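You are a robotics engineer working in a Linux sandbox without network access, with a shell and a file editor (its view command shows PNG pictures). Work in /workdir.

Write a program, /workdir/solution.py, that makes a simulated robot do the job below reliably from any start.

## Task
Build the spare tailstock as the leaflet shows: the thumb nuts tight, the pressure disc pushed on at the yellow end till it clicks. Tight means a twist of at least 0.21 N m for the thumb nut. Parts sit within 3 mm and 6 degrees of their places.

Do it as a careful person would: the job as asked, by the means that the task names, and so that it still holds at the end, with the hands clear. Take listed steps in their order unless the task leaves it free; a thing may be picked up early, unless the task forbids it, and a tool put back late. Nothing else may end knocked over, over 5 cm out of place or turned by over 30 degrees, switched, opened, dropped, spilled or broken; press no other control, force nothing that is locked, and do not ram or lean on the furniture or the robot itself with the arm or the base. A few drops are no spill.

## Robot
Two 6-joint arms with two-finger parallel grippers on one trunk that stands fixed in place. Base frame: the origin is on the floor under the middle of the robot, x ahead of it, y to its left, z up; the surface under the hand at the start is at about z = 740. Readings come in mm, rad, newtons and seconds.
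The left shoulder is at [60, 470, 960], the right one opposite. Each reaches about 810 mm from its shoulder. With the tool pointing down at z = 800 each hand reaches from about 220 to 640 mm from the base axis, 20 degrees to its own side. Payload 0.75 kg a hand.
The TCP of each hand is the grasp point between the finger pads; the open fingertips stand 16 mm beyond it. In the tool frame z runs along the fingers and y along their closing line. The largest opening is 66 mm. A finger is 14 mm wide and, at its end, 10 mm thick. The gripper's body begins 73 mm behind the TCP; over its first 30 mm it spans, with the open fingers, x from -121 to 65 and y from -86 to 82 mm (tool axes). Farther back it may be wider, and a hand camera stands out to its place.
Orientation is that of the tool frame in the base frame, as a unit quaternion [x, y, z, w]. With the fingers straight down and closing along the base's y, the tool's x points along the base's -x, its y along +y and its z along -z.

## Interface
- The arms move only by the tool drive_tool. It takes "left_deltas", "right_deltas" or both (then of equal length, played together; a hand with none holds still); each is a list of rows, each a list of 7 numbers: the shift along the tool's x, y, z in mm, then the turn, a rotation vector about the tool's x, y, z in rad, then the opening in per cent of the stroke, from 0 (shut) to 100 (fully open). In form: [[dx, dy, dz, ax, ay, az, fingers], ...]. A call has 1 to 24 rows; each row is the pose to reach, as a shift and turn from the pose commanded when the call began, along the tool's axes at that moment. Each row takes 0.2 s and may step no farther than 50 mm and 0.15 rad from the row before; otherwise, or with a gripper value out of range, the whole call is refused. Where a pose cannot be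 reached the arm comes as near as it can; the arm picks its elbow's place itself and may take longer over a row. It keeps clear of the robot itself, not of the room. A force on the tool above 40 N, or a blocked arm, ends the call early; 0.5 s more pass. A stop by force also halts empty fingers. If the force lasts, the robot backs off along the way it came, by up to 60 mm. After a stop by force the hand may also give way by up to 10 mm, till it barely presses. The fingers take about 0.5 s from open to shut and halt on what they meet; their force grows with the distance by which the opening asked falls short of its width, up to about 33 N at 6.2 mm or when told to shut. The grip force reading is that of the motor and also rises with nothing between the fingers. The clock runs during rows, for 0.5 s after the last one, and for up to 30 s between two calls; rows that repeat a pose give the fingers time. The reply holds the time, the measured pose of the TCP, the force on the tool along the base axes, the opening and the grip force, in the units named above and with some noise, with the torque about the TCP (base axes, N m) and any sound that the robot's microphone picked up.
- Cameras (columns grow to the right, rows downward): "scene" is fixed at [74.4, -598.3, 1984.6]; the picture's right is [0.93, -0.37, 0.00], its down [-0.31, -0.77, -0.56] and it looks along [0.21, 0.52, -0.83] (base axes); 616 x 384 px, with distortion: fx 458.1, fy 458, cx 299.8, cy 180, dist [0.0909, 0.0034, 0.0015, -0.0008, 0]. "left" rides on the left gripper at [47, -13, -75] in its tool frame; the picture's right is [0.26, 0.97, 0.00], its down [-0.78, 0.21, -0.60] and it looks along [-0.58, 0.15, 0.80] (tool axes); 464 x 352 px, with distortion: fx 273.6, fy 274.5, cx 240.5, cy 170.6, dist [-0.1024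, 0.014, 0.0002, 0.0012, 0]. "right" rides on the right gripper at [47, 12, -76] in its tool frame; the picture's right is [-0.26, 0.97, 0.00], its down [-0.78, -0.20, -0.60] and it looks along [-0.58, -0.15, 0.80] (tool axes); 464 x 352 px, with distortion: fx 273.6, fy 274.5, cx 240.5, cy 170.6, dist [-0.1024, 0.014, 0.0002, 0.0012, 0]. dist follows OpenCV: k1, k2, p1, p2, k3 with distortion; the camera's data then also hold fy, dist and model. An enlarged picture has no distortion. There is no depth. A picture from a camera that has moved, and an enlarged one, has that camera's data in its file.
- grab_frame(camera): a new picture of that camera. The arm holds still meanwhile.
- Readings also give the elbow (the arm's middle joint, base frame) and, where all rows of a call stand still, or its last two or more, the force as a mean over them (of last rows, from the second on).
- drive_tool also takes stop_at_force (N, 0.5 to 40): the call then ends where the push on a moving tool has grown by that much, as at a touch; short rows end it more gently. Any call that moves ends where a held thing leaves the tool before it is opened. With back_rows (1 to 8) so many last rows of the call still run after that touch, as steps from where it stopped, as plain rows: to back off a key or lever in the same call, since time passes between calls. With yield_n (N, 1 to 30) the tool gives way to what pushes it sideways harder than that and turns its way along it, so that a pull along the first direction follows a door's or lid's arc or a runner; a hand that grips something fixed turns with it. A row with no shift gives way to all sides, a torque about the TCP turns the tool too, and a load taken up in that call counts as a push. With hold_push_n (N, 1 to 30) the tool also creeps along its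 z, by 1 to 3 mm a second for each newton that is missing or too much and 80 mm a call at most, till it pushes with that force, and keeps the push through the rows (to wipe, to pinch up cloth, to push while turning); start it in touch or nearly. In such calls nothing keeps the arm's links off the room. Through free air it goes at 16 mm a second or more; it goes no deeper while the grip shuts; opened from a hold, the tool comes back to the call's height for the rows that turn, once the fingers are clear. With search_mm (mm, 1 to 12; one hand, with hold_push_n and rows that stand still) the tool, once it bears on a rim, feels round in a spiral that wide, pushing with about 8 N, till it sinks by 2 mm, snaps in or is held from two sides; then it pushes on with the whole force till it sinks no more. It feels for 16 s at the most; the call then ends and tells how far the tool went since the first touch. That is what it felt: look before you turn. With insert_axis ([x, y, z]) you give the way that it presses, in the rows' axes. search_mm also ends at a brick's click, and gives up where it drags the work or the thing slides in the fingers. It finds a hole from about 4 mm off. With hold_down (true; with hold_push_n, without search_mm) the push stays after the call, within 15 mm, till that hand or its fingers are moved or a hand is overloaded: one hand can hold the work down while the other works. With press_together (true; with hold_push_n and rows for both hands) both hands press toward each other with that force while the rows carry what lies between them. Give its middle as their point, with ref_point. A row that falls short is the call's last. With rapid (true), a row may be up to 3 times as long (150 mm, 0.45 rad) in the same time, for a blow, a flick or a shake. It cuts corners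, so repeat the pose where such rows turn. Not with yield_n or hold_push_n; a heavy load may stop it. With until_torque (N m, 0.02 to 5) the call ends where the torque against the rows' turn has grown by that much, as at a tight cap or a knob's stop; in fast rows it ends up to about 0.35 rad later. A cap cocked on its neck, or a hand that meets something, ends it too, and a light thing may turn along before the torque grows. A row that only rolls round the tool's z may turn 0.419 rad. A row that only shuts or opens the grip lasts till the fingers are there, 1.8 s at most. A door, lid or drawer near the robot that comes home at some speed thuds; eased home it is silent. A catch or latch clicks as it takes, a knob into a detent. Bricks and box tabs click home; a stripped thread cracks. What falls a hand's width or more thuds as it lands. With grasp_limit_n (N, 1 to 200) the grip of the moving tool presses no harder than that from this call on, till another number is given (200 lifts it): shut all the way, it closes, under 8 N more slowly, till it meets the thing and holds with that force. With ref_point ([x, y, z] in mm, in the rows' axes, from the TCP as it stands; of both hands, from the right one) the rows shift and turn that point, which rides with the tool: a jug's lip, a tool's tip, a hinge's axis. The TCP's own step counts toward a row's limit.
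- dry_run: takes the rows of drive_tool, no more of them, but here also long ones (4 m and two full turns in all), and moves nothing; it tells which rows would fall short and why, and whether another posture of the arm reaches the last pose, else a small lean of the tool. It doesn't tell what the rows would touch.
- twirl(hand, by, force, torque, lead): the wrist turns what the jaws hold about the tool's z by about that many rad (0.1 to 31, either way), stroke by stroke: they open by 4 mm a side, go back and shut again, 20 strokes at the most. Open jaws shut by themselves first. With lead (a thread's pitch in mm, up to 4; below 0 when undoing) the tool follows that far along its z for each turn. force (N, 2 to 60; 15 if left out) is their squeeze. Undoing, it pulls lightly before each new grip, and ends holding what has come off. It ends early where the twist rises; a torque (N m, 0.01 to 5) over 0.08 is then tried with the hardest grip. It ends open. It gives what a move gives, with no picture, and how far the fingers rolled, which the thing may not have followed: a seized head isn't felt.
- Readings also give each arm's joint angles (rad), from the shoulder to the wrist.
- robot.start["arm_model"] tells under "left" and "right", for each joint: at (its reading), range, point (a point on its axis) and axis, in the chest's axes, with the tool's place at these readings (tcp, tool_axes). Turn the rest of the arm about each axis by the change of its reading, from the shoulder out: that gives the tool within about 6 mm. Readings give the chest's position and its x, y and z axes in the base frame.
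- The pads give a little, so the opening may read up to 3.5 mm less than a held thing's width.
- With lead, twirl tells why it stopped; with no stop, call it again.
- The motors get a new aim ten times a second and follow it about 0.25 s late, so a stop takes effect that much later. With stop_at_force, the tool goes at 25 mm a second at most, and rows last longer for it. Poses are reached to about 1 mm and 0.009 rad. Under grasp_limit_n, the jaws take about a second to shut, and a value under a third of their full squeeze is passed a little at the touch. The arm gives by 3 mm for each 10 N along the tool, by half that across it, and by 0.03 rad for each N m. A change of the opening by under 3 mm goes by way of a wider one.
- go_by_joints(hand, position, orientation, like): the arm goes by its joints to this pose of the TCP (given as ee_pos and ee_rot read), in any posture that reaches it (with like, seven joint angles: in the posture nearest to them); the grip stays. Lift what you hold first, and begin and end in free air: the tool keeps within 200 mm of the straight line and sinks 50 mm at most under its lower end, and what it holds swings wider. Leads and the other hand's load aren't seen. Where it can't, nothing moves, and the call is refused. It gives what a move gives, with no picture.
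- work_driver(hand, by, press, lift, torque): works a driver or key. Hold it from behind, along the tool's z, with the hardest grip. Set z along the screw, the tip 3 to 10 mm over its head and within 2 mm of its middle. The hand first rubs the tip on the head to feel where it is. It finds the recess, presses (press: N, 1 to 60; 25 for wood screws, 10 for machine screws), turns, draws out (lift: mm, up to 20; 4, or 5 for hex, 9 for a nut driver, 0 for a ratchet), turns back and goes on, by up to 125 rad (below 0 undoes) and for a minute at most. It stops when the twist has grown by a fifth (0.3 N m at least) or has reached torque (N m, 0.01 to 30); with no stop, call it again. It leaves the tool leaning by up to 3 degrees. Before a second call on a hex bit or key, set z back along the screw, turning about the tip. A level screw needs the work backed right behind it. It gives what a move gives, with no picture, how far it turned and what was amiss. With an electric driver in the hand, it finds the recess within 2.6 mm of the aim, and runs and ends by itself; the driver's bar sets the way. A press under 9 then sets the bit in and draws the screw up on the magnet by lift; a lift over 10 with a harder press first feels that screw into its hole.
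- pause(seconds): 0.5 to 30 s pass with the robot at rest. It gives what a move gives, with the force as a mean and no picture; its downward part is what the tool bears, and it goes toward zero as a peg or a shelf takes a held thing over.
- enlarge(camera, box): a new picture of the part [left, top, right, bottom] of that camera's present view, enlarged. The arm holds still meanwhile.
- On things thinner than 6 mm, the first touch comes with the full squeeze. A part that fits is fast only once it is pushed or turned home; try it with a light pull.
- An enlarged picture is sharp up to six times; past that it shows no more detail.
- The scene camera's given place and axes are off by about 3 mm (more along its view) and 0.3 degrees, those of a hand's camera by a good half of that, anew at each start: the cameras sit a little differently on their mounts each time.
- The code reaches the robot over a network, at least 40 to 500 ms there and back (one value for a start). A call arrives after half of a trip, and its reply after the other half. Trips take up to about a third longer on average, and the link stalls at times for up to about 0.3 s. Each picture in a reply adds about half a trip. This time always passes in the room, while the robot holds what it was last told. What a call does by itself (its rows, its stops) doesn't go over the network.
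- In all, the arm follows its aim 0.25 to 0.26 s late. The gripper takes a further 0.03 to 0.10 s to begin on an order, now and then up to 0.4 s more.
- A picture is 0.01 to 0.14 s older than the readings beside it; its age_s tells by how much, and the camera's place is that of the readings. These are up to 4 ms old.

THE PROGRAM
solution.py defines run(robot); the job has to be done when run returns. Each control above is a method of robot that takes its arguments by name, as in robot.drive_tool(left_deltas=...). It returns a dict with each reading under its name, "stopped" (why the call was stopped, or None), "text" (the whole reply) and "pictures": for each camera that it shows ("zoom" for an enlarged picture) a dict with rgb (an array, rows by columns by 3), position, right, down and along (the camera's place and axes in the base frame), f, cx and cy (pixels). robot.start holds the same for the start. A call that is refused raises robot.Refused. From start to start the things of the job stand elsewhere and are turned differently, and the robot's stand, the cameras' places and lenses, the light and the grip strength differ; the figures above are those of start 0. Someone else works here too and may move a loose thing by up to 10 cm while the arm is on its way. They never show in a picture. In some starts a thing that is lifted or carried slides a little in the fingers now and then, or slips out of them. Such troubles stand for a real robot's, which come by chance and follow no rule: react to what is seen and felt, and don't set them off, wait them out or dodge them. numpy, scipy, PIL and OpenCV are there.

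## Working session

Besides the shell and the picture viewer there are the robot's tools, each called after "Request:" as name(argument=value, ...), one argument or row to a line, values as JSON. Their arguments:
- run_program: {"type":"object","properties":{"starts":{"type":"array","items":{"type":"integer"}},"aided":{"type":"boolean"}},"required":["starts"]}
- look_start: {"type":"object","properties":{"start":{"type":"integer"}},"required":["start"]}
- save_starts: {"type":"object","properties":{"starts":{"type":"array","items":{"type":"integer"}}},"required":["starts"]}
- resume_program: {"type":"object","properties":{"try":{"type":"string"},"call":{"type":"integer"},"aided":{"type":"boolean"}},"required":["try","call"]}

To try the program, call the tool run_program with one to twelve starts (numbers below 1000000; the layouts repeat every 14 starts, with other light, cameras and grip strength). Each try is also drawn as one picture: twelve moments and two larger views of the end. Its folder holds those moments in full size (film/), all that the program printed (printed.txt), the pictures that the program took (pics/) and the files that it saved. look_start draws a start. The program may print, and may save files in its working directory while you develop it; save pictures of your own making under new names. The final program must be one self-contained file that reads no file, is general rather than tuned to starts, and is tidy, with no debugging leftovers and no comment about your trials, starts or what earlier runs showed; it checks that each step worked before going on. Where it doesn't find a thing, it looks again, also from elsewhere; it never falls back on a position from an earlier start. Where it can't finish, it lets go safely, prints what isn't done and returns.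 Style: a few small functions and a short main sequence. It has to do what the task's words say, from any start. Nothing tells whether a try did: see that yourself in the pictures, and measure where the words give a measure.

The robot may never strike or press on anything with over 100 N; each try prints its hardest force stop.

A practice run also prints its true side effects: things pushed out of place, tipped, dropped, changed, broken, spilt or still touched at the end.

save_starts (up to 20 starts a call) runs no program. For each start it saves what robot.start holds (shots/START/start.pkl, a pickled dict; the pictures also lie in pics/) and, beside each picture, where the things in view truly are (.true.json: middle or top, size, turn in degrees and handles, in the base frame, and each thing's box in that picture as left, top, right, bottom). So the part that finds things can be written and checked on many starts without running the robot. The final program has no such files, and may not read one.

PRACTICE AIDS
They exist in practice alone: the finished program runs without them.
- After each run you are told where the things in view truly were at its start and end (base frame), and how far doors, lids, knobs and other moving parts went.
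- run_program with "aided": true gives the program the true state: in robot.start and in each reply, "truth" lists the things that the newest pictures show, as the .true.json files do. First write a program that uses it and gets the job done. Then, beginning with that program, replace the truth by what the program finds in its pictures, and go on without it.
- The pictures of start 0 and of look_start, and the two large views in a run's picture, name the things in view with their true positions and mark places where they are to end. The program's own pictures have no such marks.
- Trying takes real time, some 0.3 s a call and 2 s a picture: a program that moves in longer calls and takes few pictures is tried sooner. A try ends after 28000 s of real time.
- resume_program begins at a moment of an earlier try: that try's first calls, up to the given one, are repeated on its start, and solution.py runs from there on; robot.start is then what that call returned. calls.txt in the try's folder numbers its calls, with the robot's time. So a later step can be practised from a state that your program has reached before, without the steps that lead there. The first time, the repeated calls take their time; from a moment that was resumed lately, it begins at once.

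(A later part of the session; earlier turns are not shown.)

```bash
cd /workdir/src; cat c_sight.py
```

```text
# ------------------------------------------------------------------ what is known, and how well

class Belief:
    """The errors of all joint readings, camera mounts and poses of things, kept by one Kalman filter."""

    def __init__(self, slots=30):
        self.mean, self.cov = np.zeros(6 * slots), np.zeros((6 * slots, 6 * slots))
        self.free = [slice(6 * i, 6 * i + 6) for i in range(slots)]

    def renew(self, slot, spread, keep=0.0):
        """Forget the six errors in this slot, all but the given share."""
        self.mean[slot] *= keep
        self.cov[slot] *= keep
        self.cov[:, slot] *= keep
        self.cov[slot, slot] += np.diag(np.square(spread)) * (1 - keep ** 2)


def loose(shift, turn):
    return np.repeat([shift, turn], 3)


def flat(shift, turn, height=0.1):
    return np.array([shift, shift, height, 0.001, 0.001, turn])


class Body:
    """A thing or a camera that stands in the room or rides on a parent, at a pose that is not known exactly."""

    def __init__(self, belief, kind=None):
        self.belief, self.kind, self.slot = belief, kind, belief.free.pop()
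        self.local = self.parent = self.seat = None

    def put(self, local, spread, parent=None):
        self.local, self.parent = local, parent
        self.pivot = apply(local, self.kind.centre) if self.kind else local[:3, 3]
        self.belief.renew(self.slot, spread)
        return self

    def loosen(self, spread):
        """Allow for a small unseen move."""
        self.belief.cov[self.slot, self.slot] += np.diag(np.square(spread))

    @property
    def base(self):
        return self.parent.pose if self.parent else np.eye(4)

    @property
    def pose(self):
        error = self.belief.mean[self.slot]
        return self.base @ pose(self.pivot + error[:3], error[3:]) @ shifted(self.local, -self.pivot)

    @property
    def centre(self):
        return apply(self.pose, self.kind.centre)

    def motion(self, about):
        """How each error of the belief shifts and turns this body at the given point."""
        out = self.parent.motion(about) if self.parent else np.zeros((6, len(self.belief.mean)))
        base = self.base
        axes = base[:3, :3]
        out[:3, self.slot] = np.c_[axes, np.cross(axes.T, about - apply(base, self.pivot)).T]
        out[3:, self.slot] = np.c_[0 * axes, axes]
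        return out


# ------------------------------------------------------------------ pictures

TRUST = np.array([1, 1, 0.7, 1, 1, 1, 0.3, 0, 1])
TINTED = np.eye(9, 4)


def frame_of(picture):
    u, _, v = np.linalg.svd(np.c_[picture['right'], picture['down'], picture['along']])
    T = pose(picture['position'])
    T[:3, :3] = u @ v
    return T


def lens_of(picture):
    return np.array([[picture['f'], 0, picture['cx'] - 0.5],
                     [0, picture.get('fy', picture['f']), picture['cy'] - 0.5], [0, 0, 1]])


def project(lens, points):
    pixels = points @ lens.T
    return pixels[..., :2] / np.maximum(pixels[..., 2:], 1e-3)


def on_level(frame, lens, pixels, height):
    """Where the rays of these pixels meet a level plane."""
    rays = np.c_[pixels, np.ones(len(pixels))] @ (frame[:3, :3] @ np.linalg.inv(lens)).T
    return frame[:3, 3] + rays * (height - frame[2, 3]) / np.minimum(rays[:, 2:], -1e-3)


def hues(colours):
    return np.log((colours[..., ::2] + 1.0) / (colours[..., 1:2] + 1.0))


def bench_colour(picture):
    """The commonest hue where this camera looks at the bench, at a standard brightness."""
    rgb = cv2.blur(np.float32(picture['rgb']), (5, 5))
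    rows, columns = np.nonzero(rgb.mean(2) > 60)
    spots = on_level(frame_of(picture), lens_of(picture), np.c_[columns, rows], TABLE)
    colours = rgb[rows, columns][(abs(spots[:, :2] - [450, 0]) < [200, 600]).all(1)]
    alike = (norm(hues(colours) - hue) < 0.03 for hue in hues(colours[::len(colours) // 60 + 1]))
    colour = np.median(colours[max(alike, key=np.sum)], 0)
    return colour * 140 / colour[1]


def exposure(rgb, colour):
    """How much brighter than the given colour the bench is in this picture."""
    rgb = cv2.blur(np.float32(rgb), (5, 5))[::4, ::4]
    bench = rgb[(norm(hues(rgb) - hues(colour)) < 0.035) & (rgb[..., 1] > 0.5 * colour[1])]
    return np.percentile(bench[:, 1], 65) / colour[1] if len(bench) > 200 else 1


def ramp(values, low, high):
    return np.clip((values - low) / (high - low), 0, 1)


class View:
    """One picture, with what is needed to lay the outlines of solids over it."""

    def __init__(self, picture, camera, aim=np.eye(4)):
        self.camera, self.aim, self.lens = camera, aim, lens_of(picture)
        self.rgb = np.float32(picture['rgb'] / exposure(picture['rgb'], camera.colour))
        self.size = np.array(self.rgb.shape[1::-1])
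        self.image = cv2.GaussianBlur(np.sqrt(self.rgb.clip(0) / 255), (0, 0), 0.6)
        shade = np.log((255 * self.image ** 2 + 10) / np.float32(camera.colour + 10))
        red, green, blue = cv2.split(shade)
        gold = ramp(green - blue, 0.26, 0.38) * ramp(red - green + 0.2 * ramp(green, 0.15, 0.3), 0.02, 0.08)
        self.tints = cv2.merge([ramp(green - red, 0.07, 0.19), gold, ramp(red - green, 0.06, 0.13) * (1 - gold),
                                ramp(green, 0, -1.3)])
        self.grey, self.light, self.fields = ramp(blue - red, 0.08, 0.16) * (1 - self.tints[..., GREEN]), green, []

    @property
    def frame(self):
        return self.camera.pose @ self.aim

    def pixels(self, points):
        return project(self.lens, apply(inv(self.frame), points))

    def field(self, level):
        """Gradients of the tints and the run of all edges, blurred by 2 ** level pixels."""
        if not self.fields:
            across, down = (cv2.Sobel(self.image, -1, *order) / 8 for order in ((1, 0), (0, 1)))
            run = np.dstack([(across ** 2 - down ** 2).sum(2), 2 * (across * down).sum(2)])
            run *= 0.4 / (norm(run)[..., None] + 0.025 ** 2)
            slopes = [cv2.Sobel(self.tints, -1, *order) / 8 for order in ((1, 0), (0, 1))]
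            self.fields = [cv2.GaussianBlur(np.dstack([*slopes, run]), (0, 0), 0.8)]
            self.fields.append(cv2.GaussianBlur(self.fields[0], (0, 0), 1.6) * 2)
        while len(self.fields) <= level:
            self.fields.append(cv2.GaussianBlur(self.fields[-1], (0, 0), 3)[::2, ::2] * 2)
        return self.fields[level], 2 ** max(level - 1, 0)

    def edges(self, solid, placed, others, about, step=4):
        """The visible edges of a placed solid: their pixels, normals, paints and flow under a small motion."""
        frame = self.frame
        T = inv(frame) @ placed
        eye = inv(T)[:3, 3]
        ends, share = solid.outline(eye, step * max(norm(eye - solid.centre), 80) / self.lens[0, 0])
        a, b = apply(T, solid.vertices[ends[:, 0]]), apply(T, solid.vertices[ends[:, 1]])
        points = a + (b - a) * share
        pixel = project(self.lens, points)
        inside = (points[:, 2] > 10) & (pixel > 3).all(1) & (pixel < self.size - 4).all(1)
        points, pixel, side = points[inside], pixel[inside], unit(np.cross(points, b - a)[inside])
        rays = unit(np.vstack([points + 0.08 * side, points - 0.08 * side])) @ frame[:3, :3].T
        depth, normal, paint = first_hits(frame[:3, 3], rays, [(solid, placed), *others])
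        depth, normal, paint = depth.reshape(2, -1) - norm(points), normal.reshape(2, -1, 3), paint.reshape(2, -1)
        differ = (abs(depth[0] - depth[1]) > 2) | (np.sum(normal[0] * normal[1], 1) < 0.88) | (paint[0] != paint[1])
        weight = TRUST[paint].min(0)
        shown = differ & (depth.max(0) > -0.6) & (abs(depth.min(0)) < 4) & (weight > 0)
        points, pixel = points[shown], pixel[shown]
        slope = (self.lens[:2] - pixel[:, :, None] * Z) / points[:, 2, None, None] @ frame[:3, :3].T
        lever = apply(frame, points) - about
        return SimpleNamespace(pixel=pixel, normal=unit(side[shown, :2]), paint=paint.T[shown], weight=weight[shown],
                               flow=np.dstack([slope, np.cross(lever[:, None], slope)]),
                               scale=self.lens[0, 0] / points[:, 2])

    def peaks(self, edges, reach):
        """Along each edge's normal: where the picture has edges, and how well their colours suit."""
        steps = np.arange(-reach - 2, reach + 2.1, 0.5)
        spots = np.float32(edges.pixel[:, None] + steps[:, None] * edges.normal[:, None])
        along = np.float32(edges.normal[:, None, ::-1] * [1.2, -1.2])
        image = sum(cv2.remap(self.image, spots + k * along, None, cv2.INTER_CUBIC, None, cv2.BORDER_REPLICATE)
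                    for k in (-1, 0, 1)) / 3
        slope = norm(image[:, 4:-2] - image[:, 2:-4])
        before, here, after = slope[:, :-2], slope[:, 1:-1], slope[:, 2:]
        peak = (here > before) & (here >= after)
        place = steps[4:-4] + peak * 0.25 * (after - before) / np.maximum(2 * here - after - before, 1e-6)
        tints = cv2.remap(self.tints, spots, None, cv2.INTER_LINEAR, None, cv2.BORDER_REPLICATE)
        ahead, behind = TINTED[edges.paint[:, 0]][:, None], TINTED[edges.paint[:, 1]][:, None]
        change = np.sum((tints[:, 8:] - tints[:, :-8]) * (ahead - behind), 2)
        same = np.sum(np.minimum(tints[:, 8:], tints[:, :-8]) * ahead, 2)
        plain = 1 - np.minimum(tints[:, 8:], tints[:, :-8])[..., :3].max(2)
        suits = np.where((ahead != behind).any(2), ramp(change, 0, 0.3), np.where(ahead.any(2), ramp(same, 0, 0.5), plain))
        return place, peak * suits * here ** 2 / (here ** 2 + 0.03 ** 2)

    def search(self, edges, spread, draws=400):
        """The small motion within this spread that lays the edges best over the picture, and its merit."""
        some = slice(None, None, len(edges.pixel) // 120 + 1)
        pixel, normal, paint, weight = edges.pixel[some], edges.normal[some], edges.paint[some], edges.weight[some]
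        change = TINTED[paint[:, 0]] - TINTED[paint[:, 1]]
        run = np.c_[normal[:, 0] ** 2 - normal[:, 1] ** 2, 2 * normal.prod(1)] * np.where(change.any(1), 0.3, 1)[:, None]
        wish = np.float32(np.c_[change * normal[:, :1], change * normal[:, 1:], run] * (weight / weight.sum())[:, None])
        root = np.linalg.cholesky(spread)
        flow = edges.flow[some].reshape(-1, 6) @ root
        _, sweep, turn = np.linalg.svd(flow / len(pixel) ** 0.5, full_matrices=False)
        root, flow = root @ turn.T, np.float32(flow @ turn.T)
        top = int(np.clip(np.log2(sweep[0] / 3), 0, 3))
        tries = RANDOM.normal(size=(draws, 6)) * 1.2
        for level in (top, *range(top, -1, -1), 0):
            field, shrink = self.field(level)
            spots = np.int32((np.float32(tries) @ flow.T + np.float32(pixel.ravel())) / shrink + 0.5)
            index = spots[:, 1::2].clip(0, len(field) - 1) * field.shape[1] + spots[:, ::2].clip(0, field.shape[1] - 1)
            merit = 2.5 * field.reshape(-1, 10).take(index, 0).reshape(len(tries), -1) @ wish.ravel()
            order = np.argsort(np.sum(tries ** 2, 1) / 100 - merit)
            best = tries[order[:draws // 16]]
            stir = RANDOM.normal(size=(7 * len(best), 6)) * np.minimum(0.5, 0.6 * 2 ** level / (sweep + 1e-6))
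            tries = np.vstack([best, np.repeat(best, 7, 0) + stir])
        return root @ best[0], merit[order[0]]


def first_hits(eye, rays, solids):
    depth, normal, paint = np.full(len(rays), 1e6), np.zeros((len(rays), 3)), np.full(len(rays), NOTHING)
    for solid, T in solids:
        near, facing, colour = solid.cast(apply(inv(T), eye), rays @ T[:3, :3])
        nearer = near < depth
        depth[nearer], normal[nearer], paint[nearer] = near[nearer], facing[nearer] @ T[:3, :3].T, colour[nearer]
    return depth, normal, paint


def nearest_edges(place, strength, shift, blur):
    pull = strength * np.exp(-0.5 * ((place - shift[:, None]) / blur) ** 2)
    total = pull.sum(1)
    return (pull * place).sum(1) / (total + 1e-9), total / (total + 0.15)


def fit(view, body, others, enough=0.45, search=True):
    """Lay a body over the picture and, if enough of its edges agree, learn from it.

    Gives the share of the edges that agree, how many were in sight, and the pose found.
    """
    belief = body.belief
    before, about = belief.mean.copy(), body.centre
    link = body.motion(about) - view.camera.motion(about)
    ray = about - view.frame[:3, 3]
    bias = np.hypot(0.15, 0.6 * norm(ray) / view.lens[0, 0]) / body.kind.radius
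    size_error = np.r_[ray * bias, 0, 0, 0]
    spread = link @ belief.cov @ link.T + np.diag(loose(0.12, bias) ** 2) + np.outer(size_error, size_error)
    gain = belief.cov @ link.T
    for blurs in [None] * search + [(2.5, 2, 1.5, 1.2), (1.2, 1, 0.8, 0.8)]:
        edges = view.edges(body.kind, body.pose, others, about)
        if edges.weight.sum() < 8:
            belief.mean = before
            return SimpleNamespace(share=0, seen=0, pose=body.pose)
        moved, step = link @ (belief.mean - before), np.zeros(6)
        if blurs is None:
            if np.einsum('nij,jk,nik', edges.flow, spread, edges.flow) / len(edges.flow) > 2 ** 2:
                step = view.search(edges, spread, 800)[0]
        else:
            rows = np.einsum('ni,nij->nj', edges.normal, edges.flow)
            peaks = view.peaks(edges, int(3 * blurs[0] + 1))
            for blur in blurs:
                shift, agree = nearest_edges(*peaks, rows @ step, blur)
                weight = agree * edges.weight
                weight *= min(0.5, 30 / (weight.sum() + 1e-9)) / (0.4 ** 2 + (0.2 * edges.scale) ** 2)
                told = (rows.T * weight) @ rows
                step = np.linalg.solve(np.eye(6) + spread @ told, spread @ rows.T @ (weight * shift) - moved)
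        belief.mean = before + gain @ np.linalg.solve(spread, moved + step)
    result = SimpleNamespace(share=np.average(agree, weights=edges.weight), seen=edges.weight.sum(), pose=body.pose)
    if result.share >= enough:
        belief.cov -= gain @ told @ np.linalg.solve(np.eye(6) + spread @ told, gain.T)
        belief.cov = (belief.cov + belief.cov.T) / 2
    else:
        belief.mean = before
    return result
```

```bash
cd /workdir/src; cat d_arm.py e_bench.py
```

```text
# ------------------------------------------------------------------ the arms

UPPER, FORE, WRIST, KINK = np.hypot(300, 59.55), 300.0, 199.7, np.arctan2(59.55, 300)
LINKS = [(np.eye(4), Z), (np.eye(4), Y), (pose((59.55, 0, 300), -HALF / 2 * Y), Y),
         (pose(200 * X), X), (pose(100 * X), Y), (pose(104.7 * X), X)]
FLANGE = pose(95 * X, HALF / 2 * Y)
LIMITS = np.array([[-2.9, -1.7, 0.1, -2.9, 0.25, -2.9], [2.9, 1.17, 2.6, 2.9, 2.1, 2.9]])
FULL_REACH, CLEAR_HEIGHT = 601, TABLE + 125
DOWN = turned(Y, HALF)


class Trouble(Exception):
    """Something that keeps a step from being done."""


def link_frames(shoulder, q):
    """The frames of the six links and of the tool."""
    frames = [pose(shoulder)]
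    for (link, axis), angle in zip(LINKS, q):
        frames.append(frames[-1] @ link @ turned(axis, angle))
    return np.array([*frames[1:], frames[-1] @ FLANGE])


def solve(shoulder, T):
    """Joint angles for one or many tool poses, or as near as the arm reaches, and the reach that each asks for."""
    wrist = T[..., :3, 3] - WRIST * T[..., :3, 2] - shoulder
    reach, waist = norm(wrist), np.arctan2(wrist[..., 1], wrist[..., 0])
    bend = np.arccos((reach.clip(50, FULL_REACH) ** 2 - UPPER ** 2 - FORE ** 2) / (2 * UPPER * FORE))
    lean = np.arccos(wrist[..., 2] / reach) - np.arctan2(FORE * np.sin(bend), UPPER + FORE * np.cos(bend))
    outward = np.stack([np.cos(waist), np.sin(waist), 0 * waist], -1)
    along = np.sin(lean + bend)[..., None] * outward + np.cos(lean + bend)[..., None] * Z
    across = np.cross(Z, outward)
    M = np.stack([along, across, np.cross(along, across)], -2) @ T[..., :3, :3]
    return np.stack([waist, lean - KINK, bend + KINK, np.arctan2(M[..., 1, 2], -M[..., 2, 2]),
                     np.arccos(M[..., 0, 2].clip(-1, 1)), np.arctan2(M[..., 0, 1], -M[..., 0, 0])], -1), reach


def pieces_of(six, shift, turn):
    return int(max(norm(six[:3]) / shift, norm(six[3:]) / turn)) + 1


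def straight(start, end, step=35):
    """Poses along a straight way, without the first."""
    way = twist(inv(start) @ end)
    count = pieces_of(way, step, 0.1)
    return [start @ untwist(way * (k + 1) / count) for k in range(count)]


class Arm:
    """One arm: where its tool truly is, and moves that allow for the errors and the friction of its joints."""

    def __init__(self, bench, side):
        self.bench, self.robot, self.belief, self.side = bench, bench.robot, bench.belief, side
        self.sign = 1 if side == 'left' else -1
        self.shoulder = np.array([60, 470 * self.sign, 960])
        self.offsets, self.slack = self.belief.free.pop(), self.belief.free.pop()
        self.belief.renew(self.offsets, np.full(6, 0.035))
        self.q, self.opening, self.held, self.parked = np.zeros(6), 100, None, False
        self.learnt = np.zeros((2, 6))
        self.read(self.robot.start)
        self.lose_command()
        picture = self.robot.start['pictures'][side]
        self.camera = Camera(bench, side).put(inv(self.pose) @ frame_of(picture), loose(2, 0.005), self)

    def read(self, reply):
        q = np.delete(reply[f'{self.side}_joint angles'], 2) * [-self.sign, 1, 1, -self.sign, 1, -self.sign]
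        self.belief.renew(self.slack, np.full(6, 0.002), 0.97 * np.exp(-norm(q - self.q) / 0.4))
        self.q, self.width = q, reply[f'{self.side}_gripper_width']

    @property
    def error(self):
        return self.belief.mean[self.offsets] + self.belief.mean[self.slack]

    @property
    def frames(self):
        return cached_frames(tuple(self.shoulder), tuple(self.q + self.error))

    @property
    def pose(self):
        return self.frames[-1]

    @property
    def centre(self):
        return self.pose[:3, 3]

    @property
    def kind(self):
        return hand(round(self.width * 2) / 2)

    def solids(self):
        return [(self.kind, self.pose), (UPPER_ARM, self.frames[1]), (FOREARM, self.frames[2])]

    def motion(self, about):
        axes = np.array([frame[:3, :3] @ axis for frame, (_, axis) in zip(self.frames, LINKS)])
        out = np.zeros((6, len(self.belief.mean)))
        out[:, self.offsets] = out[:, self.slack] = np.c_[np.cross(axes, about - self.frames[:6, :3, 3]), axes].T
        return out

    def joints(self, T):
        """The readings at which the tool is truly at this pose."""
        return solve(self.shoulder, np.array(T))[0] - self.error

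    def aim(self, q, way=0):
        """The command that brings the joints to these readings when they move that way (1, -1, or 0 at rest)."""
        out = UPPER * np.sin(q[1] + KINK) + FORE * np.sin(q[1] + q[2]) - 500
        sag = np.array([0, 25 + 0.058 * out, 6, 0, 1, 0]) / 1000
        friction = np.array([2.5, 19 + 0.024 * out, 8.5, 3, 4, 3]) / 1000
        learnt = self.learnt[0] * (1 - way) / 2 + self.learnt[1] * (1 + way) / 2
        return link_frames(self.shoulder, q - sag + way * friction + learnt)[-1]

    def lose_command(self):
        self.command, self.adrift = self.aim(self.q), True

    def regain_command(self):
        """In free air: make the commanded pose a known one again."""
        T = self.aim(self.q)
        try:
            self.read(self.robot.go_by_joints(hand=self.side, position=T[:3, 3].tolist(),
                                              orientation=Rotation.from_matrix(T[:3, :3]).as_quat().tolist()))
            self.command, self.adrift = T, False
        except self.robot.Refused:
            pass

    def send(self, commands, **options):
        """Play commanded poses; tells whether they ran to their end."""
        rows = []
        for T in commands:
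            last = rows[-1] if rows else self.command
            way = twist(inv(last) @ T)
            count = pieces_of(way, 48, 0.14)
            rows += [last @ untwist(way * (k + 1) / count) for k in range(count)]
        for first in range(0, len(rows), 24):
            deltas = [[*twist(inv(self.command) @ T).tolist(), self.opening] for T in rows[first:first + 24]]
            self.reply = self.robot.drive_tool(**{f'{self.side}_deltas': deltas}, **options)
            self.read(self.reply)
            self.command, self.parked = rows[first:first + 24][-1], False
            if self.reply['stopped']:
                self.command, self.adrift = link_frames(self.shoulder, self.q)[-1], True
                return False
        return True

    def follow(self, path, learn=True, **options):
        """Go through these joint readings, leading each joint by its friction, and come to rest without strain."""
        steps = np.diff([self.q, *path], axis=0)
        ways = np.sign(steps) * (abs(steps) > 0.001 / len(path))
        commands = [self.aim(q, way) for q, way in zip(path, ways)]
        done = self.send([*commands, commands[-1], self.aim(path[-1])], **options)
        miss = self.q - path[-1]
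        if done and learn and abs(miss).max() < 0.03:
            self.learnt -= 0.5 * miss * (ways[-1] == [[-1], [1]]) * (abs(steps.sum(0)) > 0.002)
        return done

    def line(self, T, step=20, **options):
        return self.follow(self.joints(straight(self.pose, T, step)), **options)

    def settle(self, T, within=1.0, step=20):
        """Go straight to a pose in free air, and correct what is left."""
        for _ in range(4):
            if not self.line(T, step):
                return False
            miss = twist(inv(T) @ self.pose)
            if norm(miss[:3]) < within and norm(miss[3:]) < 0.012:
                break
        return True

    def raised(self, T):
        """This pose, lifted till the hand and its load clear all that stands on the bench."""
        lowest = self.kind.bottom(T)
        if self.held:
            lowest = min(lowest, self.held.kind.bottom(T @ inv(self.pose) @ self.held.pose))
        return shifted(T, Z * max(0, CLEAR_HEIGHT - lowest))

    def travel(self, T):
        """Go up, over and down to a pose; where the hand has to turn, it does so away from the leaflet."""
        for other in self.bench.arms:
            if other is not self and not other.parked and not self.bench.parking:
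                other.park()
        if self.adrift and self.line(self.raised(self.pose), learn=False):
            self.regain_command()
        ends = [self.raised(self.pose), self.raised(T)]
        turning = norm(twist(inv(self.pose) @ T)[3:]) > 0.4 or norm(self.centre - T[:3, 3]) > 200
        inner = [shifted(end, X * min(0, 500 - end[0, 3]) * turning) for end in ends]
        first, last = self.joints(inner)
        count = int(max(abs(last - first) / [0.075, 0.09, 0.12, 0.12, 0.12, 0.11])) + 1
        over = [self.raised(link_frames(self.shoulder, q + self.error)[-1]) for q in np.linspace(first, last, count + 1)]
        legs = [(self.pose, ends[0]), (ends[0], inner[0]), (inner[1], ends[1]), (ends[1], T)]
        up, back, out, down = [straight(a, b) if norm((a - b)[:3, 3]) > 1 else [] for a, b in legs]
        return self.follow(self.joints(up + back + over[1:] + out + down))

    def park(self):
        """Go aside to where the arm hides least of the bench from the fixed camera."""
        def hiding(T):
            points = link_frames(self.shoulder, solve(self.shoulder, T)[0])[[1, 2, 4, 6], :3, 3]
            points = np.linspace(points[:-1], points[1:], 5).reshape(-1, 3)
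            eye = self.bench.camera.pose[:3, 3]
            spots = eye + (points - eye) * (eye[2] - TABLE) / np.maximum(eye[2] - points[:, 2:], 50)
            return np.maximum(0, 110 - (abs(spots[:, :2] - [450, 40]) - [230, 560]).max(1)).sum()

        poses = [pose(self.shoulder, Z * self.sign * waist) @ pose((out, 0, -40)) @ DOWN
                 for waist, out in product((0.8, 1.1, 1.4, 1.7), (300, 380, 460))]
        self.bench.parking = True
        self.travel(min(poses, key=hiding))
        self.bench.parking, self.parked = False, True

    def grip(self, width):
        self.opening = float(np.clip(100 * width / STROKE, 0, 100))
        self.send([self.command] * 3)


cached_frames = lru_cache(8)(link_frames)


# ------------------------------------------------------------------ the bench and its cameras

class Camera(Body):
    def __init__(self, bench, name):
        super().__init__(bench.belief)
        self.robot, self.name, self.first = bench.robot, name, bench.robot.start['pictures'][name]
        self.size, self.colour = np.array(self.first['rgb'].shape[1::-1]), None

    def pixels(self, points):
        """Where points lie in the camera's own, distorted picture."""
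        points = apply(inv(self.pose), points)
        plane = (points[:, :2] / points[:, 2:].clip(1)).clip(-1.2, 1.2)
        plane *= 1 + self.first['dist'][0] * norm(plane)[:, None] ** 2
        return project(lens_of(self.first), np.c_[plane, np.ones(len(plane))])

    def picture(self, points=None):
        """An enlarged picture that holds these points, as far as they are in view; else the whole view."""
        low, high = np.zeros(2), self.size
        if points is not None:
            pixels = self.pixels(points).clip(0, self.size)
            half = self.size * np.clip((np.ptp(pixels, axis=0) / self.size).max(), 1 / 6, 1) / 2
            middle = ((pixels.min(0) + pixels.max(0)) / 2).clip(half, self.size - half)
            low, high = middle - half, middle + half
        corners = np.r_[low, high].round().astype(int).tolist()
        picture = self.robot.enlarge(camera=self.name, box=corners)['pictures']['zoom']
        if self.colour is None:
            self.colour = bench_colour(picture)
        frame = self.pose
        return dict(picture, position=frame[:3, 3], right=frame[:3, 0], down=frame[:3, 1], along=frame[:3, 2])


class Bench:
    """The robot, the things on the bench and all that is known of them."""

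    def __init__(self, robot):
        self.robot, self.belief, self.parking = robot, Belief(), False
        self.things = [Body(self.belief, kind) for kind in KINDS for _ in range(kind.count)]
        self.plate = self.things[0]
        self.camera = Camera(self, 'scene')
        self.camera.put(frame_of(self.camera.first), np.zeros(6))
        self.arms = [Arm(self, side) for side in ('left', 'right')]

    def known(self, *kinds):
        return [thing for thing in self.things if thing.local is not None and thing.kind in (kinds or KINDS)]

    def lying(self, *kinds):
        """The known parts that are neither held nor built in."""
        return [thing for thing in self.known(*kinds) if not thing.parent and thing.kind not in FIXTURES]

    def solids(self, but=None):
        placed = [(thing.kind, thing.pose) for thing in self.known() if thing is not but]
        return placed + [solid for arm in self.arms if arm is not but for solid in arm.solids()]

    def cloud(self, but=None):
        return np.vstack([apply(thing.pose, thing.kind.cloud) for thing in self.known() if thing is not but])

    def fit(self, view, body, **options):
        return fit(view, body, self.solids(but=body), **options)
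```

```bash
cd /workdir/src; cat f_find.py g_plan.py
```

```text
# ------------------------------------------------------------------ finding things

def from_above(pictures, camera, low, high):
    """The pictures of one camera, joined into a view straight down with one pixel to a millimetre of bench."""
    frame = frame_of(pictures[0])
    x, y, z = frame[:3, 3]
    joined = dict(position=[x, y, z], right=-Y, down=-X, along=-Z, f=z - TABLE, cx=high[1] - y, cy=high[0] - x)
    aim, size = inv(frame) @ frame_of(joined), (int(high[1] - low[1]), int(high[0] - low[0]))
    total, weight = np.zeros((size[1], size[0], 3), np.float32) + 0.001 * camera.colour, 0.001
    for picture in pictures:
        warp = lens_of(joined) @ aim[:3, :3].T @ np.linalg.inv(lens_of(picture))
        inner = np.pad(np.ones(np.subtract(picture['rgb'].shape[:2], 4), np.uint8), 2)
        share = cv2.warpPerspective(cv2.distanceTransform(inner, cv2.DIST_L1, 3), warp, size)[..., None] ** 2
        rgb = np.float32(picture['rgb'] / exposure(picture['rgb'], camera.colour))
        total, weight = total + share * cv2.warpPerspective(rgb, warp, size, flags=cv2.INTER_CUBIC), weight + share
    return View(dict(joined, rgb=total / weight), camera, aim)


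def silhouette(canvas, solid, pixels):
    """Paint a solid, given the pixels of its vertices, on the canvas."""
    for piece in np.split(pixels, solid.splits):
        if abs(piece).max() < 8000:
            cv2.fillConvexPoly(canvas, cv2.convexHull(np.int32(piece * 8)), 1, shift=3)
    return canvas


def best_match(view, kind, placed, small, shrink):
    """How well the kind's silhouette suits a shrunken map of evidence, and the pose nearby where it suits best."""
    pixels = (view.pixels(apply(placed, kind.vertices)).clip(-300, 1500) + 0.5) / shrink - 0.5
    corner, reach = np.int32(pixels.min(0)) - 2, int((0.4 * kind.radius + 6) / shrink)
    size = np.int32(pixels.max(0)) + 4 - corner
    mask = silhouette(np.zeros(size[::-1], np.float32), kind, pixels - corner)
    around = cv2.warpAffine(small, np.c_[np.eye(2), reach - corner], (size + 2 * reach).tolist())
    _, score, _, at = cv2.minMaxLoc(cv2.matchTemplate(around, mask, cv2.TM_CCOEFF))
    return score / mask.var() / mask.size, shifted(placed, shrink * np.array([reach - at[1], reach - at[0], 0]))


def settled(fixtures, kind, placed):
    """The same pose, at the height of the bench or of the fixture that it is over."""
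    middle, lift = apply(placed, kind.centre), 0
    for fixture, back in fixtures:
        if kind not in FIXTURES and (abs(apply(back, middle)[:2]) < fixture.vertices.max(0)[:2]).all():
            lift = PLATE_TOP if fixture is PLATE else 18 if kind is SPINDLE else 9
    return shifted(placed, Z * (TABLE + lift - kind.bottom(placed)))


def guesses(view, kind, evidence, fixtures, wanted):
    """For the likeliest blobs of evidence, the poses at which the kind's silhouette suits them, with their scores."""
    smooth = cv2.blur(cv2.blur(evidence, (kind.girth,) * 2), (int(kind.radius),) * 2)
    smooth -= cv2.blur(evidence, (int(4 * kind.radius),) * 2)
    shrink = 1 + kind.girth // 14 + (kind.radius > 50)
    small = cv2.resize(evidence, None, None, 1 / shrink, 1 / shrink, cv2.INTER_AREA)
    for (fixture, back), turn in product(fixtures, (0, HALF)):
        if fixture is STAND and kind in ON_STAND:
            yield 0.45, inv(back) @ turned(Z, turn) @ pose(ON_STAND[kind], ON_SIDE)
    for _ in range(2 * wanted + 2):
        _, strength, _, seed = cv2.minMaxLoc(smooth)
        if strength < 0.06:
            return
        cv2.circle(smooth, seed, int(1.2 * kind.radius), 0, -1)
        found = []
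        for lie, span, _ in kind.lies:
            spot = on_level(view.frame, view.lens, [seed], apply(lie, kind.centre)[2])[0] * [1, 1, 0]
            headings = np.arange(0, max(span - 1e-3, 1e-3), HALF / (6 + 2 * int(kind.radius / 12)))
            tries = [best_match(view, kind, settled(fixtures, kind, pose(spot, Z * heading) @ lie), small, shrink)
                     for heading in headings]
            found += [(score, settled(fixtures, kind, placed)) for i, (score, placed) in enumerate(tries)
                      if score >= max(tries[i - 1][0], tries[(i + 1) % len(tries)][0])]
        best = max(score for score, _ in found)
        yield from [(score, placed) for score, placed in found if score > max(0.2, best * (0.5 if kind is NUT else 0.75))]


def evidence_for(bench, view, kind):
    """How much each pixel looks like the kind, leaving out the floor and the things already known."""
    steel = np.max([view.grey, ramp(view.light, 0.15, 0.3), 0.5 * ramp(view.light, -0.1, -0.4)], 0)
    evidence = np.max([steel if paint == STEEL else view.tints[..., paint] for paint in kind.colours], 0)
    if STEEL in kind.colours and view.camera is bench.camera:
        floor = (np.median(view.light, 1) < -0.2) & (np.arange(len(evidence)) > len(evidence) - 120)
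        evidence[np.maximum.accumulate(floor)] = 0
    known = np.zeros_like(evidence)
    for solid, placed in bench.solids():
        if solid not in FIXTURES or set(solid.colours) & set(kind.colours):
            silhouette(known, solid, view.pixels(apply(placed, solid.vertices)))
    return evidence * (1 - cv2.dilate(known, np.ones((5, 5))))


def find(bench, top, kind, view=None):
    """Look for the missing things of a kind in a view from above; a finer view of the same moment may judge."""
    missing = [thing for thing in bench.things if thing.kind is kind and thing.local is None]
    view, others, ranked, found = view or top, bench.solids(), [], []
    fixtures = [(thing.kind, inv(thing.pose)) for thing in bench.known(*FIXTURES)]
    for score, placed in guesses(top, kind, evidence_for(bench, top, kind), fixtures, len(missing)) if missing else []:
        trial = fit(view, missing[0].put(placed, flat(5, 0.15, 0.5)), others, enough=2)
        missing[0].local = None
        ranked.append((trial.share + score / 2, trial.pose))
    for merit, placed in sorted(ranked, key=lambda entry: -entry[0]):
        apart = [norm((thing.centre - apply(placed, kind.centre))[:2]) for thing in bench.known(kind)]
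        if missing and merit > (0.68 if kind in FIXTURES else 0.8) and min(apart, default=99) > 25:
            found.append(missing.pop(0).put(settled(fixtures, kind, placed), flat(7, 0.03, 0.3)))
            if view is not top:
                found[-1].loosen(flat(20, 0.2, 0))
                bench.fit(view, found[-1], enough=0, search=False)
    return found


def survey(bench):
    """With the arms aside, find all that lies on the bench with the fixed camera."""
    for arm in bench.arms:
        arm.park()
    tiles = [box((x - 145, x + 145), (y - 170, y + 170), [TABLE]) for x in (325, 585) for y in (-420, -110, 200, 510)]
    top = from_above([bench.camera.picture(tile) for tile in tiles], bench.camera, (180, -590), (730, 680))
    for thing in bench.lying():
        thing.local = None
    for kind in KINDS:
        find(bench, top, kind)


# ------------------------------------------------------------------ choosing grips

NEVER, RELAY = 1e3, 2.0


@lru_cache
def grips(kind):
    """The ways to hold a kind: the tool's poses in its frame, with widths and costs."""
    found = []
    for (point, closing, width, cost), pitch in product(kind.holds, np.arange(0, FULL, HALF / 36)):
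        T = pose(point) @ turned(Z, HALF / 2 * closing[0]) @ turned(Y, pitch) @ pose(-PAD)
        if hand(width + 3, True).clearance(apply(inv(T), kind.cloud)).min() > 0.5:
            found.append(SimpleNamespace(pose=T, width=width, cost=cost))
    return found


def strain(arm, tools, width=STROKE):
    """How awkward each of these tool poses is for the arm, going by its joints, the bench and the leaflet."""
    costs, fair = np.full(tools.shape[:-2], NEVER), tools[..., 2, 2] < -0.35
    tools = tools[fair]
    q, reach = solve(arm.shoulder, tools)
    beyond = np.maximum(LIMITS[0] - q + arm.error, q - arm.error - LIMITS[1]).max(-1)
    x, height = (tools[:, row, :3] @ hand(width, True).corners.T + tools[:, row, 3:] for row in (0, 2))
    height -= TABLE
    behind = (x - 0.35 * height).max(1) - np.maximum(590, tools[:, 0, 3] + 20)
    cost = 3 * (1 + tools[:, 2, 2]) + (np.maximum(reach - 550, 0) / 45) ** 2 + np.maximum(behind, 0) / 20
    cost += 2 * np.maximum(beyond + 0.2, 0) + 0.1 * np.maximum(20 - height[:, hand(width, True).corners[:, 2] < -30].min(1), 0)
    costs[fair] = np.where((reach > FULL_REACH - 2) | (beyond > 0) | (height.min(1) < 1.5), NEVER, cost)
    return costs


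def gap(cloud, tool, width):
    """The least distance from the hand at this pose to other things."""
    near = apply(inv(tool), cloud[norm(cloud - tool[:3, 3]) < 210])
    return hand(width, True).clearance(np.vstack([near, 99 * Z])).min()


def relay_poses(cloud, kind):
    """Poses in which a part can be set down for a while, at a few roomy places on the bench."""
    spots = box(np.arange(290, 561, 15), np.arange(-330, 331, 15), [0])
    room = KDTree(cloud[:, :2]).query(spots[:, :2])[0] - kind.radius
    merit = np.minimum(room, 45) - (abs(spots[:, 1]) + spots[:, 0]) / 8 - NEVER * (room < 8)
    for _ in range(7):
        spot = spots[merit.argmax()]
        for lie, span, steady in kind.lies:
            for heading in np.arange(0, span + 0.01, HALF / 6) if steady and merit.max() > -NEVER / 2 else []:
                yield pose(spot, Z * heading) @ lie
        merit[norm(spots - spot) < 70] = -NEVER


def cheapest_route(costs, crowding):
    """The cheapest legs from station 0 to station 1; costs go by station, holder and symmetry."""
    checked = np.zeros(costs.shape, bool)
    while True:
        best = costs.min(2)
        total, ahead = dijkstra((best[:, None] + best).min(2) + RELAY, indices=1, return_predecessors=True)
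        legs, here = [], 0
        while here != 1:
            legs.append((here, ahead[here], (best[here] + best[ahead[here]]).argmin()))
            here = ahead[here]
        ends = [(station, holder) for *stations, holder in legs for station in stations]
        if total[0] > NEVER or all(checked[end][costs[end].argmin()] for end in ends):
            return total[0], legs
        for end in ends:
            while not checked[(entry := (*end, costs[end].argmin()))] and costs[entry] < NEVER:
                costs[entry] += crowding(*entry)
                checked[entry] = True


def plan(bench, thing, seat, relays=False):
    """The first leg of the easiest way to bring a part to its seat, directly or by setting it down in between."""
    kind, cloud = thing.kind, bench.cloud(but=thing)
    stations = np.array([thing.pose, bench.plate.pose @ seat.pose, *(relay_poses(cloud, kind) if relays else [])])
    poses, holders = stations[:, None] @ kind.symmetries, list(product(bench.arms, grips(kind)))
    entry = pose(seat.way * (seat.entries[0] + 5)) @ poses[1]
    costs = np.stack([strain(arm, poses @ grip.pose, grip.width + 10) + grip.cost / 2 for arm, grip in holders], 1)
    for h, (arm, grip) in enumerate(holders):
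        costs[1, h] = np.maximum(costs[1, h], strain(arm, entry @ grip.pose, grip.width + 10))
        costs[1, h] += seat.upright * (1 + (entry @ grip.pose)[:, 2, 2])
        costs[0, h] += 0.6 if arm.parked else 0.15 * norm((poses[0] @ grip.pose - arm.pose)[:, :3, :3], (1, 2))

    def crowding(station, holder, symmetry):
        grip = holders[holder][1]
        room = gap(cloud, poses[station, symmetry] @ grip.pose, grip.width + (10 if station == 0 else 6))
        return NEVER if room < 0 else (max(8 - room, 0) / 8) ** 2

    total, legs = cheapest_route(costs, crowding)
    if total > 2 * RELAY + 3 and not relays:
        return plan(bench, thing, seat, True)
    _, stop, holder = legs[0]
    start, end = costs[0, holder].argmin(), costs[stop, holder].argmin()
    return SimpleNamespace(cost=total, thing=thing, arm=holders[holder][0], grip=holders[holder][1], legs=len(legs),
                           start=kind.symmetries[start], end=kind.symmetries[end],
                           relay=stations[stop] if stop != 1 else None)
```

```bash
cd /workdir; cat build.sh; cat devlib.py; cat t_find.py; cat solution.py | head -120; ls runs; ls tmp | head -80
```

```text
#!/bin/bash
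# dev build: library only
cd /workdir; cat src/[a-z]_*.py > lib.py
from lib import *
import pickle,glob,time,json
np.set_printoptions(precision=2,suppress=True,linewidth=170)
def draw(view,solids,scale=1,colour=(255,0,0),img=None):
    im=cv2.resize(np.uint8(view.rgb.clip(0,255)),None,fx=scale,fy=scale,interpolation=cv2.INTER_CUBIC) if img is None else img
    for i,(s,T) in enumerate(solids):
        try: e=view.edges(s,T,solids[:i]+solids[i+1:],T[:3,3],step=3)
        except Exception as ex: continue
        for p in e.pixel:
            u,v=((p+.5)*scale).astype(int)
            im[v:v+1+(scale>1.9),u:u+1+(scale>1.9)]=colour
    return im
def tile(ims,cols,name='tmp/a.png'):
    h=max(i.shape[0] for i in ims); w=max(i.shape[1] for i in ims)
    out=np.zeros((h*((len(ims)+cols-1)//cols),w*cols,3),np.uint8)
    for k,i in enumerate(ims): out[k//cols*h:k//cols*h+i.shape[0],k%cols*w:k%cols*w+i.shape[1]]=i
    cv2.imwrite(name,out[...,::-1])
from devlib import *
import sys,lib
class B(Bench):
    def __init__(s):
        s.belief=Belief(); s.things=[Body(s.belief,k) for k in KINDS for _ in range(k.count)]; s.arms=[]; s.plate=s.things[0]
ims=[]
for i in eval(sys.argv[1]):
    log=pickle.load(open(glob.glob(f'runs/00[67]_start{i}/log.pkl')[0],'rb'))
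    b=B(); b.camera=cam=Body(b.belief).put(frame_of(log[0]),loose(0,0)); cam.colour=bench_colour(log[1])
    t=time.time()
    v=from_above(log[1:],cam,(190,-560),(720,660))
    for k in KINDS:
        find(b,v,k)
    print(i,'missing',[t.kind.name for t in b.things if t.local is None],round(time.time()-t,1),b.belief.mean[cam.slot]*[1,1,1,1e3,1e3,1e3])
    print('   ',' '.join('%s%s:%.2f%s'%(t.kind.name[:3],t.centre[:2].round().astype(int),b.fit(v,t,enough=2,search=False).share,{1:'',-1:'F',0:'S'}[round(t.pose[2,2])]) for t in b.known()))
    ims.append(draw(v,b.solids()))
    pickle.dump([(t.kind.name,t.pose) for t in b.known()],open(f'tmp/layout{i}.pkl','wb'))
pickle.dump(ims,open("tmp/ims%s.pkl"%sys.argv[2],"wb"))
import cv2
import numpy as np
from scipy.spatial import ConvexHull
from scipy.spatial.transform import Rotation

# ------------------------------------------------------------------ poses and solids

X, Y, Z = np.eye(3)


def pose(shift=(0, 0, 0), turn=(0, 0, 0)):
    """A 4 x 4 pose from a shift (mm) and a rotation vector (rad)."""
    T = np.eye(4)
    T[:3, :3] = cv2.Rodrigues(np.array(turn, float))[0]
    T[:3, 3] = shift
    return T


def turned(axis, angle):
    return pose(turn=np.multiply(axis, angle))


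def shifted(T, shift):
    return pose(shift) @ T


def inv(T):
    out = np.eye(4)
    out[:3, :3] = T[:3, :3].T
    out[:3, 3] = -T[:3, :3].T @ T[:3, 3]
    return out


def apply(T, points):
    return np.asarray(points) @ T[:3, :3].T + T[:3, 3]


def twist(T):
    """Shift and rotation vector of a pose, as six numbers."""
    return np.r_[T[:3, 3], Rotation.from_matrix(T[:3, :3]).as_rotvec()]


def norm(v, axis=-1):
    return np.linalg.norm(v, axis=axis)


def unit(v):
    return v / np.maximum(np.linalg.norm(v, axis=-1, keepdims=True), 1e-9)


def box(xs, ys, zs):
    return np.array([(x, y, z) for x in xs for y in ys for z in zs], float)


def prism(outline, ys):
    """A convex outline of (x, z) points, drawn out along y."""
    return np.array([(x, y, z) for x, z in outline for y in ys], float)


def lathe(profile, axis=2, at=(0, 0, 0), sides=24):
    """A convex profile of (radius, height) points, spun round the y or z axis."""
    a = np.arange(sides) * 2 * np.pi / sides
    grow = 2 / (1 + np.cos(np.pi / sides))
    points = np.array([(grow * r * c, grow * r * s, h) for r, h in profile for c, s in zip(np.cos(a), np.sin(a))])
    return (points if axis == 2 else points[:, [0, 2, 1]]) + at


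def both_sides(points, axis=0):
    return [points, points * (1 - 2 * np.eye(3)[axis])]


class Solid:
    """A union of convex pieces; each piece is given as (points, paint)."""

    def __init__(self, pieces):
        self.pieces = pieces
        self.vertices = np.vstack([points for points, _ in pieces])
        self.paints = np.array([paint for _, paint in pieces])
        planes, edges, normals, base = [], [], [], 0
        for points, _ in pieces:
            hull = ConvexHull(points)
            faces = hull.equations
            planes.append(faces[np.unique(faces.round(4) + 0.0, axis=0, return_index=True)[1]])
            for i, around in enumerate(hull.neighbors):
                for k, j in enumerate(around):
                    if j > i and faces[i, :3] @ faces[j, :3] < 0.99999:
                        edges.append(base + np.delete(hull.simplices[i], k))
                        normals.append(faces[[i, j], :3])
            base += len(points)
        self.planes = np.vstack(planes).astype(np.float32)
        self.owner = np.repeat(np.arange(len(planes)), [len(p) for p in planes])
        self.starts = np.flatnonzero(np.diff(self.owner, prepend=-1))
        self.edges, self.normals = np.array(edges), np.array(normals)
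        self.sharp = np.sum(self.normals[:, 0] * self.normals[:, 1], 1) < 0.88
        self.centre = (self.vertices.min(0) + self.vertices.max(0)) / 2
        self.radius = norm(self.vertices - self.centre).max()

    def cast(self, eye, rays):
        """Distance, face normal and paint where unit rays from the eye first meet the solid."""
        depth, normal, paint = np.full(len(rays), 1e6), np.zeros((len(rays), 3)), np.full(len(rays), -1)
        near = np.flatnonzero(norm(np.cross(rays, self.centre - eye)) < self.radius)
        if len(near):
            slope = self.planes[:, :3] @ rays[near].T.astype(np.float32) + np.float32(1e-12)
            t = -(self.planes[:, :3] @ eye + self.planes[:, 3]).astype(np.float32)[:, None] / slope
            entries = np.where(slope < 0, t, np.float32(-1e9))
            entry = np.maximum.reduceat(entries, self.starts)
            leave = np.minimum.reduceat(np.where(slope < 0, np.float32(1e9), t), self.starts)
            entry[(entry > leave) | (entry < 0)] = 1e6
            piece = entry.argmin(0)
            depth[near] = entry.min(0)
            normal[near] = self.planes[np.where(self.owner[:, None] == piece, entries, -2e9).argmax(0), :3]
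            paint[near] = self.paints[piece]
        return depth, normal, np.where(depth < 1e6, paint, -1)

    def outline(self, eye, step):
        """Points along the creases and contours that face the eye, as (edge's ends, share of the way)."""
        a, b = self.vertices[self.edges[:, 0]], self.vertices[self.edges[:, 1]]
        front = np.einsum('ijk,ik->ij', self.normals, eye - a) > 0
        shown = np.flatnonzero((front[:, 0] != front[:, 1]) | (self.sharp & front.any(1)))
        ends = np.cumsum(norm(np.cross(b[shown] - a[shown], unit(a[shown] - eye))))
001_start0
003_start4
004_start3
005_start3
006_start0
006_start1
006_start2
006_start3
006_start4
006_start5
006_start6
007_start10
007_start11
007_start12
007_start13
007_start7
007_start8
007_start9
008_start24
009_start12
010_start8
011_start0
a.png
f0.txt
f1.txt
ims0.pkl
ims1.pkl
kin.pkl
kin2.pkl
layout0.pkl
layout1.pkl
layout10.pkl
layout11.pkl
layout12.pkl
layout13.pkl
layout2.pkl
layout3.pkl
layout4.pkl
layout5.pkl
layout6.pkl
layout7.pkl
layout8.pkl
layout9.pkl
o0.png
o1.png
sheet0.png
sheet1.png
sheet2.png
```

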